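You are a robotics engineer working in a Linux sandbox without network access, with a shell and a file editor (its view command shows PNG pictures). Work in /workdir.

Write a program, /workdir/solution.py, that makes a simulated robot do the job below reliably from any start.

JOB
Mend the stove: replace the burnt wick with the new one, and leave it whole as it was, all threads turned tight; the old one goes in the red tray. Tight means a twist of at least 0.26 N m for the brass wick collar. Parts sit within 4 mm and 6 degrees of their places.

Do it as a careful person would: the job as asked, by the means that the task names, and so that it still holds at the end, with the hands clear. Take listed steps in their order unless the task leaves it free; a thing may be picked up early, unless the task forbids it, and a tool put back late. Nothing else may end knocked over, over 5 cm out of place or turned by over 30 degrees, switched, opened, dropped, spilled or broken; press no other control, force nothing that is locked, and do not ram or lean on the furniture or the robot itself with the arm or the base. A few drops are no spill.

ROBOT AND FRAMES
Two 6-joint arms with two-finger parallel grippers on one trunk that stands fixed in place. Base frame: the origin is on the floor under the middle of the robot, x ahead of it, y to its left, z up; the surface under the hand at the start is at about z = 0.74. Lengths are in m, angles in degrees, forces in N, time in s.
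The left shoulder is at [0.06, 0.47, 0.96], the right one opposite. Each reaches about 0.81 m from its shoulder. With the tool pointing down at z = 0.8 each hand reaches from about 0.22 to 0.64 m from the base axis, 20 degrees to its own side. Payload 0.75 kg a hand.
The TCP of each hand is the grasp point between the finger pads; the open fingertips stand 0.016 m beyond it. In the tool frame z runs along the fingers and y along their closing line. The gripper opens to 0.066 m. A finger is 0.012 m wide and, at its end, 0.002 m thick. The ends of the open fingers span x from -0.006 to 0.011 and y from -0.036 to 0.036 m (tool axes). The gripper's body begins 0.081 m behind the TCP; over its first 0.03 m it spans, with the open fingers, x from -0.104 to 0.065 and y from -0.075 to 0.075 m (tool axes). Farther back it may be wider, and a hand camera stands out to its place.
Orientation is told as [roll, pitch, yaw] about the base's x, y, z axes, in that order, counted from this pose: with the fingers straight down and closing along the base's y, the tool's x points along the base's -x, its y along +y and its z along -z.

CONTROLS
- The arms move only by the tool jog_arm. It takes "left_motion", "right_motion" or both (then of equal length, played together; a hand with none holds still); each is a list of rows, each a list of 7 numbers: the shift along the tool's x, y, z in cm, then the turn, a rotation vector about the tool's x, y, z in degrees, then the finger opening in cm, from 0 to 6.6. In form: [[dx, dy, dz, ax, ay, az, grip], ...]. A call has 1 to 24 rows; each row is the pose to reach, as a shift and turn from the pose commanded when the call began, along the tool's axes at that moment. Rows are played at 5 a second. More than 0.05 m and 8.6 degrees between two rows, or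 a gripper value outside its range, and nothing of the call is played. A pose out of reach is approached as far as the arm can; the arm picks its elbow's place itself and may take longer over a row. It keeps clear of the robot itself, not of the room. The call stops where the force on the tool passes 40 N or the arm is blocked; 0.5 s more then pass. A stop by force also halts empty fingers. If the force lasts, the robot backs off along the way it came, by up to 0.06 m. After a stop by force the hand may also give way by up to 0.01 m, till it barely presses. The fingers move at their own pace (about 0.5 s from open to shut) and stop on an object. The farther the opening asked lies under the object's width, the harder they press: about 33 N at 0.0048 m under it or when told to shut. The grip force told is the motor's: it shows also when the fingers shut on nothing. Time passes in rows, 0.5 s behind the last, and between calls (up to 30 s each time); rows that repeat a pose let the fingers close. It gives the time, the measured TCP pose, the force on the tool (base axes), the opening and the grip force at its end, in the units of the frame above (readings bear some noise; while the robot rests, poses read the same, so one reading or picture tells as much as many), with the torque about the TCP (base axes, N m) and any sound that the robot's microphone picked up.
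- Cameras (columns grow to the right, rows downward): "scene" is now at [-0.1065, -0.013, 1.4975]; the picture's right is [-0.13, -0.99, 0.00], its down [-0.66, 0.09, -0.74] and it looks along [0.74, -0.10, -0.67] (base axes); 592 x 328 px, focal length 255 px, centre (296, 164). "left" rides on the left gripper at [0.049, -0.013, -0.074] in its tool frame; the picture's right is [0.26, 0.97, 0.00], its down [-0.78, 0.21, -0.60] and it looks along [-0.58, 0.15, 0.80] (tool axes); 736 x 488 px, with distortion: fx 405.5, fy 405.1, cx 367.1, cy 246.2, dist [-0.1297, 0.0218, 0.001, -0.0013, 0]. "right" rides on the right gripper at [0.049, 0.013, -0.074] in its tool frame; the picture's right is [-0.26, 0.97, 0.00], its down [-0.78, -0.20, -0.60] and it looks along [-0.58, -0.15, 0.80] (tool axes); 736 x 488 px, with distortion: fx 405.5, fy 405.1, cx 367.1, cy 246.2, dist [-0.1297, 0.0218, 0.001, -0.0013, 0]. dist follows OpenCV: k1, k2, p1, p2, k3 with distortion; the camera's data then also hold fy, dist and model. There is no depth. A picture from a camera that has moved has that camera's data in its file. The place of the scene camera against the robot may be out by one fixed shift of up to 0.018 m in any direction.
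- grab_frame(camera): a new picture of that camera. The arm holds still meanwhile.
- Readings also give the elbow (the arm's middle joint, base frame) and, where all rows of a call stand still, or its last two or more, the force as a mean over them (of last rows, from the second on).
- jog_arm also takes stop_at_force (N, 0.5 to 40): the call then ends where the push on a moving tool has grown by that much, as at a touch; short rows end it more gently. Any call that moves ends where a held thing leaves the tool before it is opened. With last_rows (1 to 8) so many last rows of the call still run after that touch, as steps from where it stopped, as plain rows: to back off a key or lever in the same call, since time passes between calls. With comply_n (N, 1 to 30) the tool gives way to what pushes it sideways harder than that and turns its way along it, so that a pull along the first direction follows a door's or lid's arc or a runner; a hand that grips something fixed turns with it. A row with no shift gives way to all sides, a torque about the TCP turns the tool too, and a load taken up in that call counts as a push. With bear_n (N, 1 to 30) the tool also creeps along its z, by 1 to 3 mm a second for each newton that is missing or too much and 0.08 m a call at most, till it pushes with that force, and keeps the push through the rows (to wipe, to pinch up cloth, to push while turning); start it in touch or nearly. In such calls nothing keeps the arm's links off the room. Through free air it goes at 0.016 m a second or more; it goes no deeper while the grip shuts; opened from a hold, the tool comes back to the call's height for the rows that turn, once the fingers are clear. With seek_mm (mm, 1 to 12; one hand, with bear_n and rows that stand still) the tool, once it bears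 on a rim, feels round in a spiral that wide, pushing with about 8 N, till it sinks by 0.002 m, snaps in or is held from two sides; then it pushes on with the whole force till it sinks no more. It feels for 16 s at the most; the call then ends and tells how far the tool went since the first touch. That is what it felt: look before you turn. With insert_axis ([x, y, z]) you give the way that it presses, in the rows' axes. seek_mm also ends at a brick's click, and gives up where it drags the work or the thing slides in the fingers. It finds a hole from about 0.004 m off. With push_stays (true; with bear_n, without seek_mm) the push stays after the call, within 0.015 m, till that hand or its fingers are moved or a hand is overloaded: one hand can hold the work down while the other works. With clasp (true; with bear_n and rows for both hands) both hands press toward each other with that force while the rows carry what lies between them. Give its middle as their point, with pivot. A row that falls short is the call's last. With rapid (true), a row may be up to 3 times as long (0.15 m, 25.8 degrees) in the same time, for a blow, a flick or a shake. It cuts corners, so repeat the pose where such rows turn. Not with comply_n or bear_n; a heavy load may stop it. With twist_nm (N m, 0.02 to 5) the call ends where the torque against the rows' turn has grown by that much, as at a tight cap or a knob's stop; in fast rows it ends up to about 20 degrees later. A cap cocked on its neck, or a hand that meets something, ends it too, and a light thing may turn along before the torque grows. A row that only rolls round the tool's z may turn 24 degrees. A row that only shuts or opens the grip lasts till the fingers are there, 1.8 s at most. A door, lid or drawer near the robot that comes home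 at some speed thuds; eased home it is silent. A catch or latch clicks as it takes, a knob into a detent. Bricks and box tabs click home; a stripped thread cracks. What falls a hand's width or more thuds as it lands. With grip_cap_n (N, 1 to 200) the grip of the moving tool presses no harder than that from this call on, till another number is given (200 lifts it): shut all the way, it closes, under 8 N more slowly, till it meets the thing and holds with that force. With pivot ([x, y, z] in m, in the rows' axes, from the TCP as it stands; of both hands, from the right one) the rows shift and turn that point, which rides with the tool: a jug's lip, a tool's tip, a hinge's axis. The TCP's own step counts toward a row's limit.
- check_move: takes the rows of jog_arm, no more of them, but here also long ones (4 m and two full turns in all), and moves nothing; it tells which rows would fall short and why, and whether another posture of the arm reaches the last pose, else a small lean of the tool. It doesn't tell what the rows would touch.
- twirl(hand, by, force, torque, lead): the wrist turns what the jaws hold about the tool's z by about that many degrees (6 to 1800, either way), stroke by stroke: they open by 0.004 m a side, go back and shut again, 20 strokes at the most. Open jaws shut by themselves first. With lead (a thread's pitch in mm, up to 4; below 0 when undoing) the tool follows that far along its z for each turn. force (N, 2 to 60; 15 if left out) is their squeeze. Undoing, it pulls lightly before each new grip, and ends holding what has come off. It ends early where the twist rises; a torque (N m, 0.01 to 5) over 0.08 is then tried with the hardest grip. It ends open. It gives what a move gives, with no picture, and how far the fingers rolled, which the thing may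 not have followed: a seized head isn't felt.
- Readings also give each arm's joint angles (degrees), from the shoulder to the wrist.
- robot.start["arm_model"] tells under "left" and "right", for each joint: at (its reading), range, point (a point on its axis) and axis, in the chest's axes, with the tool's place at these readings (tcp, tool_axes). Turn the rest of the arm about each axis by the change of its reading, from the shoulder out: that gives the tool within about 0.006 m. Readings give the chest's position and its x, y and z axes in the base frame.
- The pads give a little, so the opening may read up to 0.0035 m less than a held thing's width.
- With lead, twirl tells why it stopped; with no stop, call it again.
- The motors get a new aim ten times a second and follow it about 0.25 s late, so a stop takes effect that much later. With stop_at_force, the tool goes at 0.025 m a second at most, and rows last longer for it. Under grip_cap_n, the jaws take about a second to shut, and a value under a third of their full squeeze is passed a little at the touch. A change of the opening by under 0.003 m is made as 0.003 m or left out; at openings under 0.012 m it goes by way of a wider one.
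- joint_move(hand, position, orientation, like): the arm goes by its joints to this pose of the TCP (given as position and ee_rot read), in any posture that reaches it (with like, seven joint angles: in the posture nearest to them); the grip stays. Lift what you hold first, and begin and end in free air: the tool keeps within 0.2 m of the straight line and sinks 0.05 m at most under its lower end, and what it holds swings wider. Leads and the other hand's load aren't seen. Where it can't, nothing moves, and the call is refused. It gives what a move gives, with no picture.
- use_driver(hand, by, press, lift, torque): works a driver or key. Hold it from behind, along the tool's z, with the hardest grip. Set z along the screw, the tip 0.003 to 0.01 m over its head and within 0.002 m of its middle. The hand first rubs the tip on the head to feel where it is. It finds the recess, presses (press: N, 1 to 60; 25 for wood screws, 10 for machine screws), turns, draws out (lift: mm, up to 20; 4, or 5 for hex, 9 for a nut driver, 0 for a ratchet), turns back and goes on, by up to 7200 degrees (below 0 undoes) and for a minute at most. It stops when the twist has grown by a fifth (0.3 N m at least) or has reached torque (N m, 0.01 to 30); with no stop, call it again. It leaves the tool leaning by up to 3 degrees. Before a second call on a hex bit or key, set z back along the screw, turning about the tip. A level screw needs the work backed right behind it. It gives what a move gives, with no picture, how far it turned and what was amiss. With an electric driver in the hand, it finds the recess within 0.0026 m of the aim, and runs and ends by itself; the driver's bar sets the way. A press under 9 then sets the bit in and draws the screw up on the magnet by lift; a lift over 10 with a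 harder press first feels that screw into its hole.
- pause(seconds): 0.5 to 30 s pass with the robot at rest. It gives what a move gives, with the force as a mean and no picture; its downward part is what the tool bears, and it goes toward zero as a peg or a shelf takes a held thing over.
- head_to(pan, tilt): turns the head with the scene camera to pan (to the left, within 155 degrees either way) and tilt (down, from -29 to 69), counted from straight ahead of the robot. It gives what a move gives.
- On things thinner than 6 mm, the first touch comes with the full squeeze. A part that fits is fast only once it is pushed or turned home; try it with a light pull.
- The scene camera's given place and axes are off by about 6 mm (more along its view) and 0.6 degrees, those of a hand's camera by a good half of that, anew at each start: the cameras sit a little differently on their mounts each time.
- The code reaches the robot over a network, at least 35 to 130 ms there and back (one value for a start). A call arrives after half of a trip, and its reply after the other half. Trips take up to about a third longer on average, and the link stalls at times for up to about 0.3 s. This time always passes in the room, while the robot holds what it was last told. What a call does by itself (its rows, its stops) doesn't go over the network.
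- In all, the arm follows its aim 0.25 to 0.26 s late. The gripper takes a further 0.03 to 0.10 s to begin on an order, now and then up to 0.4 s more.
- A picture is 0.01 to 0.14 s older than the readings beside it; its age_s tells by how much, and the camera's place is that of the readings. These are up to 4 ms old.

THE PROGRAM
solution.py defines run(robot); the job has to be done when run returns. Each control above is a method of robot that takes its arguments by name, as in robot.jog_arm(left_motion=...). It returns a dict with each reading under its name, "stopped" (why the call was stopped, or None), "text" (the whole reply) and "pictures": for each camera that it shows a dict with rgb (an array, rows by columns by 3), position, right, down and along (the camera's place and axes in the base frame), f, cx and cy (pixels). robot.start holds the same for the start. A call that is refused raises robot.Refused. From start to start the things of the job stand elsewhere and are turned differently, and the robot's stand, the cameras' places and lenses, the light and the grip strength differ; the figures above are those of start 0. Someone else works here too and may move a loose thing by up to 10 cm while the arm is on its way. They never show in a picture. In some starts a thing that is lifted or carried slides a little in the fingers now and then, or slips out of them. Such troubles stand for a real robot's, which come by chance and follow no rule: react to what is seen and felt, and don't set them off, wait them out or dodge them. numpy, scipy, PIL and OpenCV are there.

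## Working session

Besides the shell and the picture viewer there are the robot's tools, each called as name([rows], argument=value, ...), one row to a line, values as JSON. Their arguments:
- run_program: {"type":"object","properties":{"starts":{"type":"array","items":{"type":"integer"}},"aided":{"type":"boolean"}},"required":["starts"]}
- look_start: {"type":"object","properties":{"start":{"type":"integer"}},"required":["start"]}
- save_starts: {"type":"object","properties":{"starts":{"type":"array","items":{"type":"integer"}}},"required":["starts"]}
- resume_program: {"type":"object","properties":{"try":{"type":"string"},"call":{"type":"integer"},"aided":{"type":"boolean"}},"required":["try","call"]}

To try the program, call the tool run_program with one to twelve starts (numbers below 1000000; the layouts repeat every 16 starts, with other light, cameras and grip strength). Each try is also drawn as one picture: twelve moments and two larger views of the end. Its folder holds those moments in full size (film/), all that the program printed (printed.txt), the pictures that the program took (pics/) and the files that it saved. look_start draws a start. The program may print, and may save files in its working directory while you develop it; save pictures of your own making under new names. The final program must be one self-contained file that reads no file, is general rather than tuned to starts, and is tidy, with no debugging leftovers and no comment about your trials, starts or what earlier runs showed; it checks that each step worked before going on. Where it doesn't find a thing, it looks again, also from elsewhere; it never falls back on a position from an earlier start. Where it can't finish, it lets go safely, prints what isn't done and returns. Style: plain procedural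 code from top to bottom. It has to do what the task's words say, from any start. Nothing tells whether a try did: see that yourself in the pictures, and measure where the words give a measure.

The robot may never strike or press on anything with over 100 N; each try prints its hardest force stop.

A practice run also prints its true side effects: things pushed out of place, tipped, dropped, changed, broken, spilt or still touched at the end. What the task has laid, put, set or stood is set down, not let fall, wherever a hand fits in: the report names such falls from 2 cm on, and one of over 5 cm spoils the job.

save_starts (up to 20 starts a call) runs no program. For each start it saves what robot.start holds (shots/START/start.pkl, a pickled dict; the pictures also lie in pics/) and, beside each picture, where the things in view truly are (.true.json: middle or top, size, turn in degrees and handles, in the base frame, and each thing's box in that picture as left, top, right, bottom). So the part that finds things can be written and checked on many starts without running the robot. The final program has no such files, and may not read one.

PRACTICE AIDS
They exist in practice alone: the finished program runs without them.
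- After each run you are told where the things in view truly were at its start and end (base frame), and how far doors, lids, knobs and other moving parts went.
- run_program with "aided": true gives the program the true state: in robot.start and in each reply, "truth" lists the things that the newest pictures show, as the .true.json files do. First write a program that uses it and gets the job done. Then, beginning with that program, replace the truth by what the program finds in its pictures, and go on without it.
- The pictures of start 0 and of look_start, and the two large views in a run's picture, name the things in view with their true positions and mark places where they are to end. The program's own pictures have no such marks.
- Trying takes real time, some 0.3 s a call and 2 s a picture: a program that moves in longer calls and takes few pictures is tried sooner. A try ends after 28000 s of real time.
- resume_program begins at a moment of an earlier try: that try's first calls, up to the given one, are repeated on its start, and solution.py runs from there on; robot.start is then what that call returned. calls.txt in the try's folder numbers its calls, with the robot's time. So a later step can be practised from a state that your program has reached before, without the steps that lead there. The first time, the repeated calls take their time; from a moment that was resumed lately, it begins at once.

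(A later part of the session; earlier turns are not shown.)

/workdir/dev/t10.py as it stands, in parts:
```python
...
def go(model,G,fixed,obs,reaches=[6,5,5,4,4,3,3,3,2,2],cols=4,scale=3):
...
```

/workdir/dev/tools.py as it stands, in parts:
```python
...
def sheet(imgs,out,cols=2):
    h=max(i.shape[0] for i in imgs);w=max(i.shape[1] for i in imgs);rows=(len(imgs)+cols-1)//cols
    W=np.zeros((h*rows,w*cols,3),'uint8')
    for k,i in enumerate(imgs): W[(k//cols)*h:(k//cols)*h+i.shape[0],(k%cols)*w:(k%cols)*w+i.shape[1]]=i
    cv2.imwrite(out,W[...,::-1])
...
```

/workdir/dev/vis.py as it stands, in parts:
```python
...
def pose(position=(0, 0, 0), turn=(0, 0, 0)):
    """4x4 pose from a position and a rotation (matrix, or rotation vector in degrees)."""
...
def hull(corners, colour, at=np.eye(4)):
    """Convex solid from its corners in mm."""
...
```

View /workdir/pics/m.png

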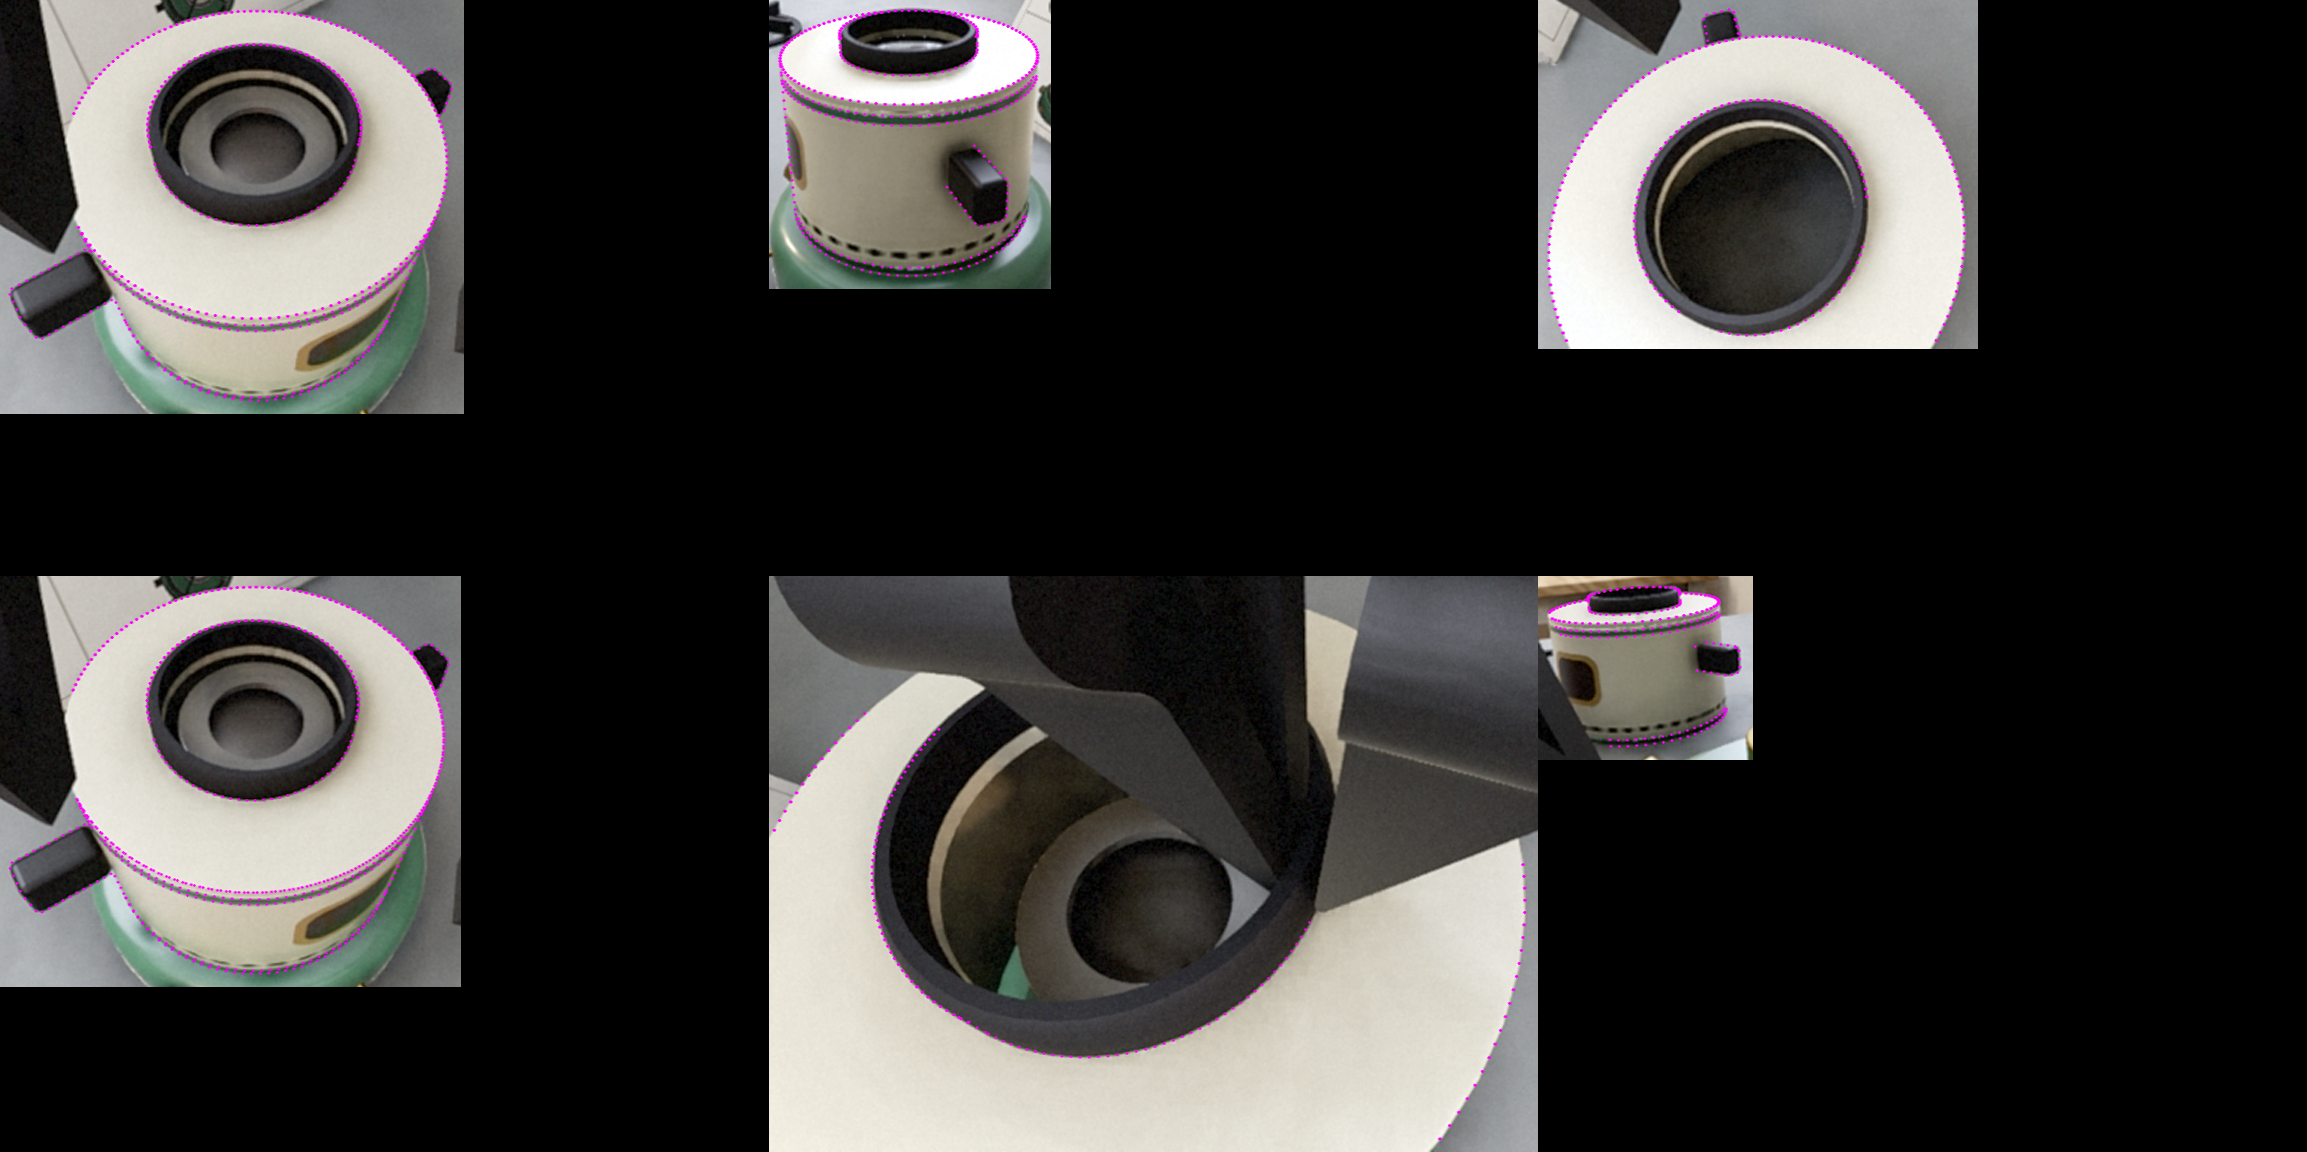

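```bash
cd /workdir && cat >> dev/t10.py <<'EOF'
if sys.argv[1]=='c':
    G=dict(a=55.,b=55.,c=6.,h=30.)
    tr=lambda g:[hull([(sx*(w-cx),sy*(w-cy),z) for w,z in((g['b'],0),(g['a'],g['h'])) for sx in(1,-1) for sy in(1,-1) for cx,cy in((0,g['c']),(g['c'],0))],'red')]
    s0=pose([0.544,-0.228,0.74],(0,0,-123))
    ims+=go(tr,G,('h',),[('016_start0',8,s0),('016_start0',19,s0),('009_start0',13,s0),('013_start0',20,s0)],scale=3)
    sheet(ims,'pics/m.png',2)
EOF
python3 dev/t10.py c
```

```text
0.54 0.55 0.53 0.54 6 0.526; 5 0.615; 5 0.67; 4 0.697; 4 0.704; 3 0.704; 3 0.709; 3 0.705; 2 0.703; 2 0.703; 
a=57.1?, b=52.2?, c=6.7?
[0.72, 0.69, 0.67, 0.74]
[  1.0982 -16.7983  -7.2351] [ 0.01   -0.0317 -0.3298]
[  1.4209 -18.5882  -8.06  ] [-0.208  -0.053  -0.4305]
[  1.1599 -15.6911  -8.1004] [-0.0158 -0.1628 -0.3393]
[  1.0317 -16.0398  -8.9481] [-0.0247 -0.0338 -0.2296]
```

View /workdir/pics/m.png

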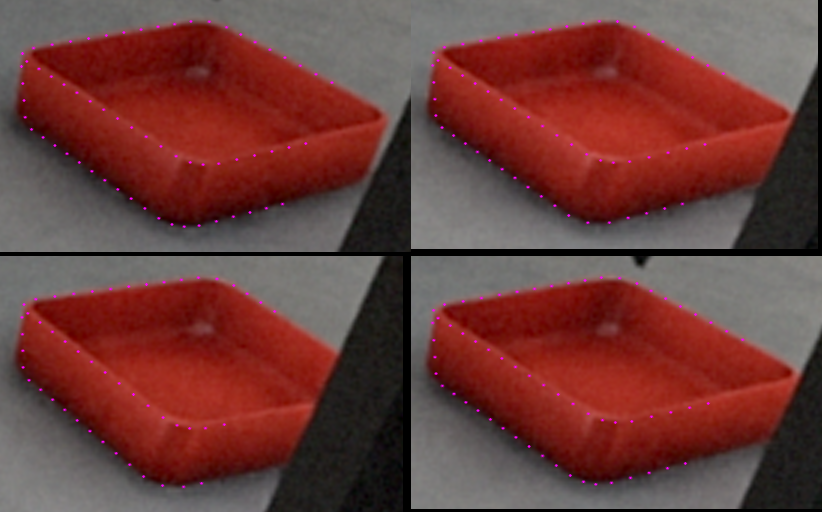

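```bash
cd /workdir && cat runs/013_start0/follow.txt runs/016_start0/follow.txt | sed 's/  */ /g' | cut -c1-190 | head -64
```

```text
62 l n=28 last=[-0. 4.9 0.61 -0.01 -5.51 0.02] err=[-0.17 -0.09 0.57 -0.23 0.09 0.62] lag=[ 0.1 -0.64 -0.64 0.47 -0.29 -0.49] q=[-37. 12. 138. -0. 29. -92.]
64 l n=5 last=[-0. 0.89 0.01 -0. -0.9 0. ] err=[-0.05 -0.21 0.39 0.07 -0.19 0.29] lag=[-0.02 -0.52 -0.44 0.18 -0.01 -0.17] q=[-37. 16. 138. -0. 25. -92.]
66 l n=6 last=[ 0. -3.15 -1.43 0.01 4.58 -0.01] err=[ 0.03 -0.07 0.22 -0.14 0.11 0.6 ] lag=[-0.09 -0.66 -0.43 0.38 -0.31 -0.47] q=[-37. -3. 134. -0. 48. -92.]
69 l n=25 last=[ 1.61 4.91 -8.26 0.05 3.46 1.91] err=[ 0.08 -0.09 0.53 0.05 -0.19 0.12] lag=[-0.14 -1.1 -0.84 0.19 0. 0.01] q=[ 33. 29. 61. -0. 91. -17.]
72 l n=12 last=[-0.01 1.5 -1.8 0.1 0.15 -6.85] err=[-0.26 0.28 0.44 0.25 -0.54 0.42] lag=[ 0.2 -1.59 -0.76 -0.01 0.34 -0.3 ] q=[ 33. 44. 46. 0. 89. -91.]
73 l n=2 last=[ 0.26 -0.28 -0.44 -0.25 0.54 -0.42] err=[ 0.14 -0.32 -0.06 -0. 0.45 -0.07] lag=[ 0. -1.22 -0.61 0.05 -0.22 -0.14] q=[ 34. 43. 46. -0. 90. -92.]
74 l n=2 last=[-0.14 0.32 0.06 0. -0.45 0.07] err=[ 0.01 -0.14 0.21 -0. -0.57 -0.09] lag=[ 0.02 -1.13 -0.83 0.05 0.45 -0.06] q=[ 34. 43. 46. -0. 89. -92.]
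75 l n=2 last=[-0.01 0.14 -0.21 0. 0.57 0.09] err=[ 0.01 0.06 -0.17 -0.1 0.37 -0.14] lag=[ 0.02 -1.22 -0.62 0.15 -0.04 0.06] q=[ 34. 44. 46. -0. 90. -92.]
76 l n=2 last=[-0.01 -0.06 0.17 0.1 -0.37 0.14] err=[ 0.01 0.08 -0.17 -0.01 0.15 0.01] lag=[ 0.01 -1.29 -0.49 0.14 -0.11 0.02] q=[ 34. 44. 46. -0. 90. -92.]
77 l n=4 last=[ 0. 0.23 1.49 -0. -1.72 0. ] err=[ 0.02 0.13 -0.22 0.1 -0.05 0.01] lag=[-0. -1.34 -0.43 0.03 0.08 0.03] q=[ 34. 44. 51. 0. 84. -92.]
78 l n=2 last=[-0.02 -0.13 0.22 -0.1 0.05 -0.01] err=[ 0.01 0.02 -0.03 -0.01 0.05 0.01] lag=[-0.01 -1.34 -0.44 0.06 0.02 0.02] q=[ 34. 44. 51. -0. 84. -92.]
80 l n=5 last=[ 0. -0.03 -1.38 0. 1.41 -0. ] err=[-0.02 0.27 0.43 -0.12 0.46 0.05] lag=[ 0.02 -1.58 -0.9 0.18 -0.38 -0.02] q=[ 34. 44. 46. -0. 90. -91.]
83 l n=11 last=[ 0. 1.05 -3.74 -0. 2.69 -0. ] err=[-0.07 0.07 0.39 0.05 0.21 0.03] lag=[ 0.07 -1.35 -0.84 0. -0.13 -0.01] q=[ 34. 42. 32. 0. 105. -92.]
86 l n=19 last=[-0. 2.08 1.05 -0. -3.13 0. ] err=[-0.01 0.17 0.28 -0. 0.31 0.15] lag=[ 0.01 -1.28 -0.71 0.06 -0.23 -0.13] q=[ 3. 26. 90. -0. 64. -91.]
88 l n=6 last=[-0. 0.39 0.25 -0. -0.63 0. ] err=[-0.06 -0.19 0.35 0. 0.21 0.12] lag=[ 0.06 -0.92 -0.75 0.05 -0.13 -0.09] q=[ 3. 28. 92. -0. 60. -92.]
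90 l n=6 last=[ 0. -1. -2.99 0. 3.99 -0. ] err=[ 0.02 -0.08 0.29 -0.16 0.26 0.14] lag=[-0.02 -1.03 -0.76 0.21 -0.18 -0.11] q=[ 3. 20. 80. -0. 79. -92.]
92 l n=14 last=[ 2.15 2.9 -4.32 -1.16 0.31 7.07] err=[ 0.13 -0.38 0.47 -0.06 -0.33 -0.13] lag=[-0.13 -1.01 -1.02 0.11 0.33 0.16] q=[34. 39. 58. -0. 67. -2.]
93 l n=2 last=[-0.13 0.38 -0.47 0.06 0.33 0.13] err=[-0.09 0.12 -0.12 0.17 0.07 -0.04] lag=[-0.01 -1.2 -0.81 -0.07 0.19 0.17] q=[33. 40. 57. 0. 67. -2.]
95 l n=5 last=[ 0. 0.55 0.96 -0. -1.51 0. ] err=[-0.09 0.45 -0.4 0.17 0.19 -0.05] lag=[-0.01 -1.53 -0.52 -0.07 0.07 0.18] q=[33. 42. 61. 0. 61. -2.]
96 l n=2 last=[ 0.09 -0.45 0.4 -0.17 -0.19 0.05] err=[-0.07 0.34 -0.31 0.06 0.19 0.04] lag=[ 0.04 -1.79 -0.29 -0.09 -0.08 0.13] q=[33. 42. 61. 0. 61. -2.]
97 l n=2 last=[ 0.07 -0.34 0.31 -0.06 -0.19 -0.04] err=[-0.05 -0.09 0.16 -0.04 0.07 0.02] lag=[ 0.07 -1.62 -0.52 -0.04 -0.12 0.11] q=[33. 42. 62. -0. 61. -2.]
98 l n=2 last=[ 0.05 0.09 -0.16 0.04 -0.07 -0.02] err=[-0.06 -0.11 0.04 0.13 -0.06 -0.07] lag=[ 0.12 -1.53 -0.52 -0.17 -0.04 0.19] q=[33. 42. 62. 0. 61. -2.]
99 l n=2 last=[ 0.06 0.11 -0.04 -0.13 0.06 0.07] err=[-0.04 -0.12 0.24 -0.13 -0.36 0.05] lag=[ 0.15 -1.44 -0.76 -0.02 0.3 0.12] q=[33. 42. 62. -0. 60. -2.]
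100 l n=2 last=[ 0.04 0.12 -0.24 0.13 0.36 -0.05] err=[ 0.11 -0.16 0.19 -0.28 0.49 0.26] lag=[ 0.03 -1.3 -0.9 0.23 -0.26 -0.13] q=[33. 42. 62. -0. 61. -2.]
102 l n=5 last=[ 0. -0.32 -0.88 0. 1.2 -0. ] err=[ 0.12 0.16 0.03 -0.39 0.34 0.38] lag=[ 0.02 -1.62 -0.74 0.34 -0.11 -0.24] q=[33. 40. 58. -0. 66. -1.]
105 l n=8 last=[ 0. 0.08 -1.92 0. 1.84 -0. ] err=[ 0.11 0.39 -0.25 -0.24 0.5 0.32] lag=[ 0.03 -1.85 -0.47 0.19 -0.26 -0.19] q=[33. 40. 48. -0. 78. -2.]
108 l n=19 last=[ 0. 3.48 1.31 0.01 -4.79 -0.02] err=[ 0.33 -0.12 -0.16 0.24 0.25 0.06] lag=[-0.19 -0.86 -0.4 -0.29 -0.01 0.08] q=[ 10. 8. 129. 0. 27. -2.]
110 l n=5 last=[ 0. 0.74 0.17 0. -0.91 -0. ] err=[ 0.22 -0.12 0.02 -0.78 0.14 0.78] lag=[-0.08 -0.86 -0.55 0.73 0.1 -0.65] q=[ 10. 11. 130. -1. 24. -1.]
112 l n=6 last=[-0. -2.34 -2.64 -0.01 4.98 0.01] err=[ 0.31 -0.28 0.12 -0.4 0.3 0.52] lag=[-0.17 -0.69 -0.79 0.36 -0.07 -0.38] q=[ 10. -5. 120. -0. 49. -2.]
114 r n=6 last=[ 1.53 3.31 -2.36 -2.17 -2.4 4.51] err=[ 0.11 -0.16 -0.05 -0.16 0. 0.15] lag=[-0.11 -1.18 -0.62 0.19 -0.16 -0.15] q=[ 47. 41. 67. 12. 37. -35.]
116 l n=11 last=[ 1.55 7.68 -13.43 0.07 7.93 -2.25] err=[ 0.26 -0.32 0.62 -0.22 -0.28 0.25] lag=[-0.12 -1.02 -1.21 0.18 0.62 -0.12] q=[ 34. 44. 47. -0. 94. -16.]
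118 l n=6 last=[-1.56 -2.2 5. 2.48 -5.64 -7.84] err=[ 0.03 0.23 -0.25 -0.14 0.56 0.34] lag=[ 0.11 -1.53 -0.41 0.12 -0.3 -0.21] q=[ 27. 29. 79. 6. 62. -50.]
120 l n=6 last=[ 1.78 -1.23 5.06 -5.18 -7.96 10.89] err=[ 0.16 -0.16 -0.27 -0.18 0.68 0.11] lag=[-0.02 -1.09 -0.43 0.13 -0.53 0.02] q=[ 33. 17. 110. -0. 21. -16.]
232 l n=6 last=[-0.04 0.09 -0.96 0.06 0.89 -0.47] err=[ 0.16 -0.15 0.5 0.09 -0.53 0.46] lag=[-0.16 -1.08 -1.02 -0.09 0.53 -0.46] q=[ 33. 57. 33. 0. 89. 158.]
235 l n=10 last=[-0. -1.48 2.01 0.01 -1.53 -0. ] err=[0.31 0.48 0. 0.15 0.2 0.38] lag=[-0.31 -1.71 -0.54 -0.15 -0.22 -0.38] q=[33. 51. 37. 0. 88. -2.]
238 l n=18 last=[ 0.01 4.3 0.27 -0.02 -3.77 0.03] err=[ 0.89 0.39 0.12 0.35 -0.14 0.46] lag=[-0.89 -1.01 -0.43 -0.35 0.14 -0.46] q=[ 31. 11. 133. 0. 35. -2.]
240 l n=4 last=[ 0. 0.93 0.1 -0. -1.03 0. ] err=[ 0.87 0.1 -0.09 0.39 -0.44 0.27] lag=[-0.87 -0.72 -0.19 -0.39 0.43 -0.27] q=[ 31. 14. 133. 0. 32. -3.]
242 l n=4 last=[ 0. -3.57 -1.41 0. 4.98 -0. ] err=[ 0.86 0.31 0.1 0.15 -0.14 0.59] lag=[-0.86 -0.93 -0.48 -0.15 0.13 -0.59] q=[ 31. 2. 130. 0. 47. -2.]
244 l n=4 last=[ 0. -2.18 -2.01 0. 4.19 -0. ] err=[ 0.71 0.12 0.46 0.25 -0.61 0.45] lag=[-0.71 -0.74 -0.91 -0.25 0.61 -0.45] q=[ 31. -6. 125. 0. 59. -2.]
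246 l n=10 last=[ 0.01 2.96 -2.13 0.98 -4.29 -2.69] err=[ 0.51 0.13 -0.06 -0.46 -0.04 0.81] lag=[-0.51 -1.16 -0.52 0.46 -0.12 -0.81] q=[ 34. 18. 110. -1. 20. -16.]
248 l n=6 last=[-0.66 3.12 -7.14 -0.72 8.36 -4.56] err=[ 0.47 -0.25 0.57 0.18 -0.22 0.43] lag=[-0.47 -0.83 -1.12 -0.15 0.17 -0.43] q=[ 28. 28. 80. 7. 61. -50.]
250 l n=6 last=[ 0.9 3.49 -6.61 -0.44 6.05 5.94] err=[0.45 0.25 0.02 0.19 0.27 0.16] lag=[-0.45 -1.37 -0.51 -0.19 -0.25 -0.16] q=[ 34. 42. 53. 0. 88. -16.]
252 l n=4 last=[-0.04 1.16 -0.14 -0.31 -5.61 4.93] err=[ 0.46 -0.18 0.44 0.06 -0.31 0.25] lag=[-0.46 -1.05 -1.01 -0.06 0.26 -0.25] q=[33. 45. 53. 0. 71. -2.]
253 l n=2 last=[-0.46 0.18 -0.44 -0.06 0.31 -0.25] err=[ 0.1 0.05 0.25 -0.04 -0.54 0.29] lag=[-0.47 -1.14 -1.17 -0.01 0.73 -0.5 ] q=[33. 45. 53. 0. 71. -2.]
254 l n=2 last=[-0.1 -0.05 -0.25 0.04 0.54 -0.29] err=[ 0.02 0.05 -0.46 -0.05 0.36 -0.09] lag=[-0.47 -1.18 -0.66 0.03 0.26 -0.35] q=[33. 45. 53. 0. 71. -3.]
255 l n=2 last=[-0.02 -0.05 0.46 0.05 -0.36 0.09] err=[ 0.02 0.03 0.04 0.14 -0.02 -0.12] lag=[-0.48 -1.2 -0.79 -0.12 0.36 -0.24] q=[33. 45. 53. 0. 71. -3.]
256 l n=2 last=[-0.02 -0.03 -0.04 -0.14 0.02 0.12] err=[-0.01 0.03 0.14 0.09 0.08 -0.08] lag=[-0.47 -1.22 -0.93 -0.18 0.27 -0.19] q=[33. 45. 53. 0. 71. -3.]
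257 l n=2 last=[ 0.01 -0.03 -0.14 -0.09 -0.08 0.08] err=[ 0.01 0.02 -0.15 0.17 0.08 0.06] lag=[-0.48 -1.24 -0.75 -0.34 0.2 -0.27] q=[33. 45. 53. 0. 71. -2.]
258 l n=5 last=[-0. 0.52 0.73 0. -1.25 -0. ] err=[ 0. -0.02 -0.3 0.14 -0.11 -0.04] lag=[-0.47 -1.19 -0.59 -0.3 0.4 -0.17] q=[33. 47. 56. 0. 66. -3.]
259 l n=2 last=[-0. 0.02 0.3 -0.14 0.11 0.04] err=[ 0.03 0. 0.01 0.03 0.07 -0. ] lag=[-0.5 -1.2 -0.67 -0.31 0.31 -0.17] q=[33. 47. 56. 0. 66. -2.]
261 l n=3 last=[-0. -0.15 -0.21 -0. 0.36 0. ] err=[-0.03 0.3 0.31 -0.03 0.17 -0.02] lag=[-0.44 -1.49 -0.97 -0.25 0.21 -0.15] q=[33. 47. 56. 0. 67. -3.]
263 l n=3 last=[-0. -0.27 -0.46 -0. 0.74 0. ] err=[-0.03 0.2 0.63 -0.02 -0.27 -0.02] lag=[-0.45 -1.39 -1.29 -0.25 0.65 -0.15] q=[33. 46. 56. 0. 68. -3.]
265 l n=5 last=[-0. -0.17 -0.41 -0. 0.58 0. ] err=[-0.05 0.19 0.33 0.03 0.14 0.01] lag=[-0.42 -1.39 -0.99 -0.3 0.24 -0.18] q=[33. 45. 54. 0. 70. -2.]
267 l n=6 last=[-0. -0.14 -0.7 -0. 0.84 0. ] err=[-0.06 0.19 0.33 -0.13 0.51 -0.03] lag=[-0.42 -1.39 -0.99 -0.14 -0.13 -0.15] q=[33. 45. 51. 0. 75. -2.]
270 l n=17 last=[-0. 3.75 0.67 -0.01 -4.43 0.01] err=[ 0.07 0.39 -0.39 0.21 0.26 -0.03] lag=[-0.54 -1.1 -0.07 -0.49 0.12 -0.15] q=[ 47. 16. 127. 0. 26. -2.]
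272 l n=4 last=[-0. 0.87 0.06 -0. -0.93 0. ] err=[ 0.17 0.14 -0.4 -0.14 0.1 0.38] lag=[-0.64 -0.85 -0.04 -0.13 0.28 -0.56] q=[ 47. 19. 127. -0. 23. -1.]
274 l n=5 last=[ 0. -2.67 -1.05 0. 3.71 -0.01] err=[ 0.08 0.28 -0.1 -0.29 0.4 0.6 ] lag=[-0.55 -0.99 -0.44 0.01 -0.02 -0.77] q=[ 47. 7. 125. -0. 38. -1.]
276 l n=4 last=[ 0. -2.11 -1.87 0. 3.98 -0. ] err=[ 0.3 0.39 -0.32 -0.11 0.19 0.49] lag=[-0.77 -1.1 -0.28 -0.17 0.19 -0.66] q=[ 47. -0. 120. -0. 50. -1.]
278 l n=8 last=[-1.79 2.98 -2.05 1.51 -4. -3.19] err=[-0.05 0.21 0.05 0.05 0.41 0.2 ] lag=[-0.43 -1.2 -0.73 -0.32 -0.14 -0.38] q=[ 32. 17. 110. 1. 21. -18.]
280 l n=6 last=[-0.63 3.13 -7.15 -0.8 8.35 -4.48] err=[-0.07 -0.06 0.44 -0.08 0.15 0.18] lag=[-0.4 -0.98 -1.08 -0.16 0.23 -0.35] q=[ 27. 28. 80. 6. 62. -51.]
282 l n=6 last=[ 0.91 3.44 -6.5 -0.47 5.99 5.96] err=[-0.07 -0.08 -0. -0.09 0.57 0. ] lag=[-0.4 -1. -0.58 -0.18 -0.12 -0.18] q=[ 33. 41. 54. -0. 88. -17.]
```

```bash
cd /workdir; ls dev runs | head -80; cat dev/mk.sh; cat dev/head.py dev/vis.py
```

```text
dev:
base.py
ctl.py
dbg.py
e10.py
e11.py
e2.py
e3.py
e4.py
e5.py
e6.py
e7.py
e8.py
e9.py
fing.py
fing2.py
g1.pkl
geo.py
head.py
k1.pkl
kin.py
mk.sh
mock.py
mont.py
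mounts.pkl
parts.py
show.py
t1.py
t10.py
t2.py
t3.py
t4.py
t5.py
t6.py
t7.py
t8.py
t9.py
tools.py
vis.py

runs:
002_start4
003_start0
004_start4
005_start1
005_start2
005_start5
005_start7
006_start1
006_start5
007_start0
008_start0
009_start0
010_start0
011_start0
012_start0
013_start0
014_start0
015_start0
016_start0
#!/bin/bash
cd /workdir/dev; cat head.py vis.py kin.py ctl.py parts.py dbg.py "$@" > ../solution.py
from types import SimpleNamespace

import cv2
import numpy as np
from numpy.linalg import inv, norm
from scipy.ndimage import maximum_filter
from scipy.optimize import least_squares
from scipy.spatial import ConvexHull
from scipy.spatial.transform import Rotation
# ---------------------------------------------------------------- poses

def pose(position=(0, 0, 0), turn=(0, 0, 0)):
    """4x4 pose from a position and a rotation (matrix, or rotation vector in degrees)."""
    out = np.eye(4)
    turn = np.asarray(turn, float)
    out[:3, :3] = turn if turn.ndim == 2 else Rotation.from_rotvec(turn, degrees=True).as_matrix()
    out[:3, 3] = position
    return out


def apply(frame, points):
    return np.asarray(points, float) @ frame[:3, :3].T + frame[:3, 3]


def turn_of(frame):
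    return Rotation.from_matrix(frame[:3, :3]).as_rotvec(degrees=True)


def unit(vectors):
    return vectors / (norm(vectors, axis=-1, keepdims=True) + 1e-12)


# ---------------------------------------------------------------- solids

COLOURS = dict(table=(135, 135, 135), green=(58, 118, 88), cream=(200, 190, 160), black=(26, 26, 28),
               brass=(165, 120, 40), steel=(125, 125, 128), iron=(95, 88, 85), white=(215, 210, 202),
               red=(150, 25, 20), brown=(85, 50, 30), pit=(20, 18, 15), unknown=(np.nan,) * 3)


def turned(*profile, at=np.eye(4)):
    """Solid of revolution from (radius mm, height mm, colour of the face up to the next point)."""
    points = np.array([p[:2] for p in profile], float) / 1000
    step = np.diff(points, axis=0)
    return dict(at=at, points=points, normals=unit(np.c_[step[:, 1], -step[:, 0]]),
                colours=np.array([COLOURS[p[2]] for p in profile[:-1]], float))


def hull(corners, colour, at=np.eye(4)):
    """Convex solid from its corners in mm."""
    shape = ConvexHull(np.array(corners, float) / 1000)
    edges = sorted(tuple(np.intersect1d(shape.simplices[a], shape.simplices[b]))
                   for a in range(len(shape.simplices)) for b in shape.neighbors[a]
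                   if a < b and shape.equations[a, :3] @ shape.equations[b, :3] < 0.99)
    return dict(at=at, planes=np.unique(shape.equations.round(7), axis=0), edges=shape.points[np.array(edges)],
                colour=np.array(COLOURS[colour], float))


def box(xs, ys, zs, colour, at=np.eye(4)):
    return hull([(x, y, z) for x in xs for y in ys for z in zs], colour, at)


def moved(frame, solids):
    return [dict(solid, at=frame @ solid['at']) for solid in solids]


def hit_turned(solid, eye, rays):
    """Depth, normal and colour where rays meet a solid of revolution, in its own frame."""
    (r0, z0), (r1, z1) = solid['points'][:-1].T, solid['points'][1:].T
    dx, dy, dz = rays.T[:, :, None]
    flat = np.abs(z1 - z0) < 1e-6
    slope = (r1 - r0) / np.where(flat, 1, z1 - z0)
    reach = r0 + slope * (eye[2] - z0)
    a = dx * dx + dy * dy - (slope * dz) ** 2
    b = eye[0] * dx + eye[1] * dy - reach * slope * dz
    c = eye[0] ** 2 + eye[1] ** 2 - reach ** 2
    with np.errstate(invalid='ignore', divide='ignore'):
        root = np.sqrt(b * b - a * c)
        depths = np.full(a.shape, np.inf)
        for t in ((-b - root) / a, (-b + root) / a):
            z = eye[2] + t * dz
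            depths = np.where(~flat & (t > 0) & (t < depths) & ((z - z0) * (z - z1) <= 0), t, depths)
        t = (z0 - eye[2]) / dz
        r = np.hypot(eye[0] + t * dx, eye[1] + t * dy)
        depths = np.where(flat & (t > 0) & ((r - r0) * (r - r1) <= 0), t, depths)
    face, depth = depths.argmin(1), depths.min(1)
    outward = unit((eye + np.minimum(depth, 9)[:, None] * rays)[:, :2])
    normals = solid['normals'][face]
    return depth, np.c_[outward * normals[:, :1], normals[:, 1]], solid['colours'][face]


def hit_hull(solid, eye, rays):
    """Depth, normal and colour where rays meet a convex solid, in its own frame."""
    planes = solid['planes']
    rate = rays @ planes[:, :3].T
    t = -(planes[:, :3] @ eye + planes[:, 3]) / np.where(np.abs(rate) < 1e-9, 1e-9, rate)
    entries = np.where(rate < 0, t, -np.inf)
    enter, leave = entries.max(1), np.where(rate >= 0, t, np.inf).min(1)
    depth = np.where((enter < leave) & (leave > 0), np.maximum(enter, 0), np.inf)
    return depth, planes[entries.argmax(1), :3], np.tile(solid['colour'], (len(rays), 1))


def cast(solids, rays, up):
    """Depth and shaded colour seen along rays; solids, rays and up are in the camera's frame."""
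    depth = np.full(len(rays), np.inf)
    colour = np.tile(np.array(COLOURS['table'], float), (len(rays), 1))
    for solid in solids:
        axes = solid['at'][:3, :3]
        hit = hit_turned if 'points' in solid else hit_hull
        d, normals, c = hit(solid, -solid['at'][:3, 3] @ axes, rays @ axes)
        nearer = d < depth
        depth[nearer] = d[nearer]
        colour[nearer] = (c * (0.65 + 0.35 * (normals @ (up @ axes)))[:, None])[nearer]
    return depth, colour


def edge_points(solid, spacing):
    """Points and tangents on a solid's creases and outline, about `spacing` radians of view apart."""
    frame = solid['at']
    eye = -frame[:3, 3] @ frame[:3, :3]
    points, tangents, lines = [], [], list(solid.get('edges', []))
    if 'points' in solid:
        for r, z in dict.fromkeys(map(tuple, solid['points'])):
            if r > 0:
                count = int(np.clip(2 * np.pi * r / (spacing * norm(eye - (0, 0, z))), 16, 200))
                angle = np.arange(count) * 2 * np.pi / count
                points.append(np.c_[r * np.cos(angle), r * np.sin(angle), np.full(count, z)])
                tangents.append(np.c_[-np.sin(angle), np.cos(angle), np.zeros(count)])
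        for (r0, z0), (r1, z1), (nr, nz) in zip(solid['points'], solid['points'][1:], solid['normals']):
            cosine = (nr * r0 + nz * (z0 - eye[2])) / (nr * norm(eye[:2]) + 1e-12)
            if abs(cosine) < 1:
                for angle in np.arctan2(eye[1], eye[0]) + np.array([-1, 1]) * np.arccos(cosine):
                    lines.append(np.array([[r * np.cos(angle), r * np.sin(angle), z] for r, z in ((r0, z0), (r1, z1))]))
    for a, b in lines:
        across = norm(np.cross(unit(a - eye), unit(b - eye)))
        count = int(round(across / spacing))
        if count:
            points.append(a + (b - a) * ((np.arange(count) + 0.5) / count)[:, None])
            tangents.append(np.tile(unit(b - a), (count, 1)))
    if not points:
        return np.zeros((0, 3)), np.zeros((0, 3))
    return apply(frame, np.vstack(points)), np.vstack(tangents) @ frame[:3, :3].T


# ---------------------------------------------------------------- pictures

OPPONENT = np.array([[1 / 3, 1 / 3, 1 / 3], [-1.2, 1.2, 0], [0.6, 0.6, -1.2]])


def prepare(picture):
    """Adds the lens data and colour gradients that edge fitting needs."""
    rgb = np.asarray(picture['rgb'], np.float32)
    view = dict(rgb=rgb, focal=np.array([picture['f'], picture.get('fy', picture['f'])]),
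                centre=np.array([picture['cx'], picture['cy']]), dist=np.array(picture.get('dist', np.zeros(5)), float))
    light = cv2.GaussianBlur(rgb.mean(2), (0, 0), 8)[..., None] + 0.25 * np.percentile(rgb, 75)
    for name, blur in (('fine', 0.9), ('coarse', 2.2)):
        smooth = cv2.GaussianBlur(rgb, (0, 0), blur) @ OPPONENT.T.astype(np.float32)
        view[name] = [g * (2.5 * blur + 1) / light for g in np.gradient(smooth, axis=(1, 0))]
    return view


def project(view, points):
    xy = points[..., :2] / np.maximum(points[..., 2:], 1e-3)
    x, y = xy[..., 0], xy[..., 1]
    k1, k2, p1, p2, k3 = view['dist']
    rr = np.minimum(x * x + y * y, 2.5)
    radial = 1 + rr * (k1 + rr * (k2 + rr * k3))
    bent = np.stack([x * radial + 2 * p1 * x * y + p2 * (rr + 2 * x * x),
                     y * radial + 2 * p2 * x * y + p1 * (rr + 2 * y * y)], -1)
    return bent * view['focal'] + view['centre']


def rays_through(view, pixels):
    (fx, fy), (cx, cy) = view['focal'], view['centre']
    lens = np.array([[fx, 0, cx], [0, fy, cy], [0, 0, 1]])
    flat = cv2.undistortPoints(np.array(pixels, float).reshape(-1, 1, 2), lens, view['dist'])[:, 0]
    return np.c_[flat, np.ones(len(flat))]


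def in_picture(view, pixels, margin=3):
    height, width = view['rgb'].shape[:2]
    return ((pixels > margin) & (pixels < np.array([width, height]) - 1 - margin)).all(-1)


def visible_edges(view, solids, others, up, gap=7):
    """The edge points of solids that should show: 3D point, normal in the picture, expected colour step."""
    found = [edge_points(solid, gap / view['focal'][0]) for solid in solids]
    points, tangents = (np.vstack(part) for part in zip(*found))
    pixels = project(view, points)
    keep = in_picture(view, pixels) & (points[:, 2] > 0.02)
    points, tangents, pixels = points[keep], tangents[keep], pixels[keep]
    normals = unit(project(view, points + 1e-4 * tangents) - pixels) @ [[0, 1], [-1, 0]]
    rays = points / points[:, 2:]
    aside = np.c_[1.2 * normals / view['focal'], np.zeros(len(points))]
    keep = cast(solids + others, rays, up)[0] > points[:, 2] - 0.0015
    points, normals, rays, aside = points[keep], normals[keep], rays[keep], aside[keep]
    colour = cast(solids + others, np.vstack([rays + aside, rays - aside]), up)[1].reshape(2, -1, 3)
    step = (colour[0] - colour[1]) @ OPPONENT.T / (colour.mean((0, 2)) + 35)[:, None]
    keep = norm(step, axis=1) > 0.2
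    return points[keep], normals[keep], unit(step[keep])


def response(view, scale, pixels, normals, steps):
    """How strongly the picture shows the expected colour step across each edge point (rows) at its pixels."""
    x, y = np.ascontiguousarray(np.moveaxis(pixels, -1, 0), np.float32)
    gx, gy = ((cv2.remap(g, x, y, cv2.INTER_LINEAR) * steps[:, None]).sum(-1) for g in view[scale])
    across = gx * normals[:, :1] + gy * normals[:, 1:]
    along = gy * normals[:, :1] - gx * normals[:, 1:]
    return across - 0.7 * np.abs(along)


def freedoms(frame, shifts, turns):
    """One-sigma displacements (m, degrees) along and about a frame's axes, as twists."""
    axes, origin = frame[:3, :3].T, frame[:3, 3]
    twists = [np.r_[s * axis, 0, 0, 0] for s, axis in zip(np.broadcast_to(shifts, 3), axes) if s]
    twists += [np.radians(s) * np.r_[np.cross(origin, axis), axis]
               for s, axis in zip(np.broadcast_to(turns, 3), axes) if s]
    return np.array(twists).reshape(-1, 6)


def displacement(free, amounts, pivot):
    """The rigid motion that these amounts of the freedoms make, exact at the pivot."""
    twist = amounts @ free
    turn = Rotation.from_rotvec(twist[3:]).as_matrix()
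    return pose(pivot + twist[:3] + np.cross(twist[3:], pivot) - turn @ pivot, turn)


def image_motion(view, points, free):
    """Pixels that each point moves per unit of each freedom."""
    shifted = points + 1e-3 * (free[:, None, :3] + np.cross(free[:, None, 3:], points))
    return np.moveaxis(project(view, shifted) - project(view, points), 0, -1) * 1e3


def refine(view, solids, others, up, free, pivot, amounts, reaches):
    """Pulls the model's edges onto the picture's; gives the amounts, the share that matched and its count."""
    share, count, spread = 0.0, 0, np.eye(len(free))
    for reach in reaches:
        motion = displacement(free, amounts, pivot)
        points, normals, steps = visible_edges(view, moved(motion, solids), others, up)
        if len(points) < 8:
            return amounts, 0.0, 0, spread
        offsets = np.linspace(-reach, reach, 2 * int(max(2 * reach, 6)) + 1)
        pixels = project(view, points)
        profile = response(view, 'coarse' if reach > 7 else 'fine',
                           pixels[:, None] + offsets[:, None] * normals[:, None], normals, steps)
        peaks = np.where((profile[:, 1:-1] >= profile[:, :-2]) & (profile[:, 1:-1] > profile[:, 2:]), profile[:, 1:-1], 0)
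        best = (np.sqrt(np.maximum(peaks, 0)) * np.exp(-0.5 * (offsets[1:-1] / reach) ** 2)).argmax(1)
        rows = np.arange(len(points))
        before, at, after = (profile[rows, best + k] for k in range(3))
        between = np.clip(0.5 * (before - after) / np.minimum(before - 2 * at + after, -1e-6), -1, 1)
        miss = offsets[best + 1] + between * (offsets[1] - offsets[0])
        strength = np.clip((peaks[rows, best] - 0.03) / 0.15, 0, 1)
        slopes = np.einsum('nak,na->nk', image_motion(view, points, free), normals)
        change, width = np.zeros(len(free)), max(0.6, reach / 4)
        for _ in range(6):
            weights = strength / (1 + ((miss - slopes @ change) / width) ** 2) ** 2 / (2 * width) ** 2
            spread = inv(slopes.T @ (weights[:, None] * slopes) + np.eye(len(free)))
            change = spread @ (slopes.T @ (weights * miss) - amounts)
        amounts = amounts + change
        matched = strength * np.exp(-0.5 * ((miss - slopes @ change) / 1.0) ** 2)
        share, count = matched.mean(), matched.sum()
    return amounts, share, count, spread


def fit(view, solids, others, up, free, pivot, tries=3):
    """The displacement within the freedoms that lays the solids on the picture (all in the camera's frame)."""
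    points, normals, steps = visible_edges(view, solids, others, up)
    if len(points) < 8:
        return dict(motion=np.eye(4), share=0.0, count=0, amounts=np.zeros(len(free)))
    pick = np.linspace(0, len(points) - 1, min(len(points), 250)).astype(int)
    points, normals, steps = points[pick], normals[pick], steps[pick]
    slopes = image_motion(view, points, free)
    drift = slopes.mean(0)
    scatter = drift @ drift.T + np.eye(2)
    span = np.clip(3 * np.sqrt(np.diag(scatter)), 3, 110)
    grid = np.stack(np.meshgrid(*(np.arange(-(s // 3), s // 3 + 1) * 3 for s in span)), -1)
    shifts = grid.reshape(-1, 2)
    guesses = shifts @ inv(scatter) @ drift
    pixels = project(view, points)[:, None] + np.einsum('nak,gk->nga', slopes, guesses)
    scores = np.tanh(response(view, 'coarse', pixels, normals, steps) / 0.2).mean(0)
    scores = (scores - 0.004 * (guesses ** 2).sum(1)).reshape(grid.shape[:2])
    tops = np.flatnonzero(scores == maximum_filter(scores, 3))
    results = [refine(view, solids, others, up, free, pivot, guesses[k], (10, 7, 4))
               for k in tops[np.argsort(-scores.ravel()[tops])][:tries]]
    amounts = max(results, key=lambda r: r[1] - 0.002 * r[0] @ r[0])[0]
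    amounts, share, count, spread = refine(view, solids, others, up, free, pivot, amounts, (5, 3, 2.5, 2))
    return dict(motion=displacement(free, amounts, pivot), share=share, count=count, amounts=amounts, spread=spread)
```

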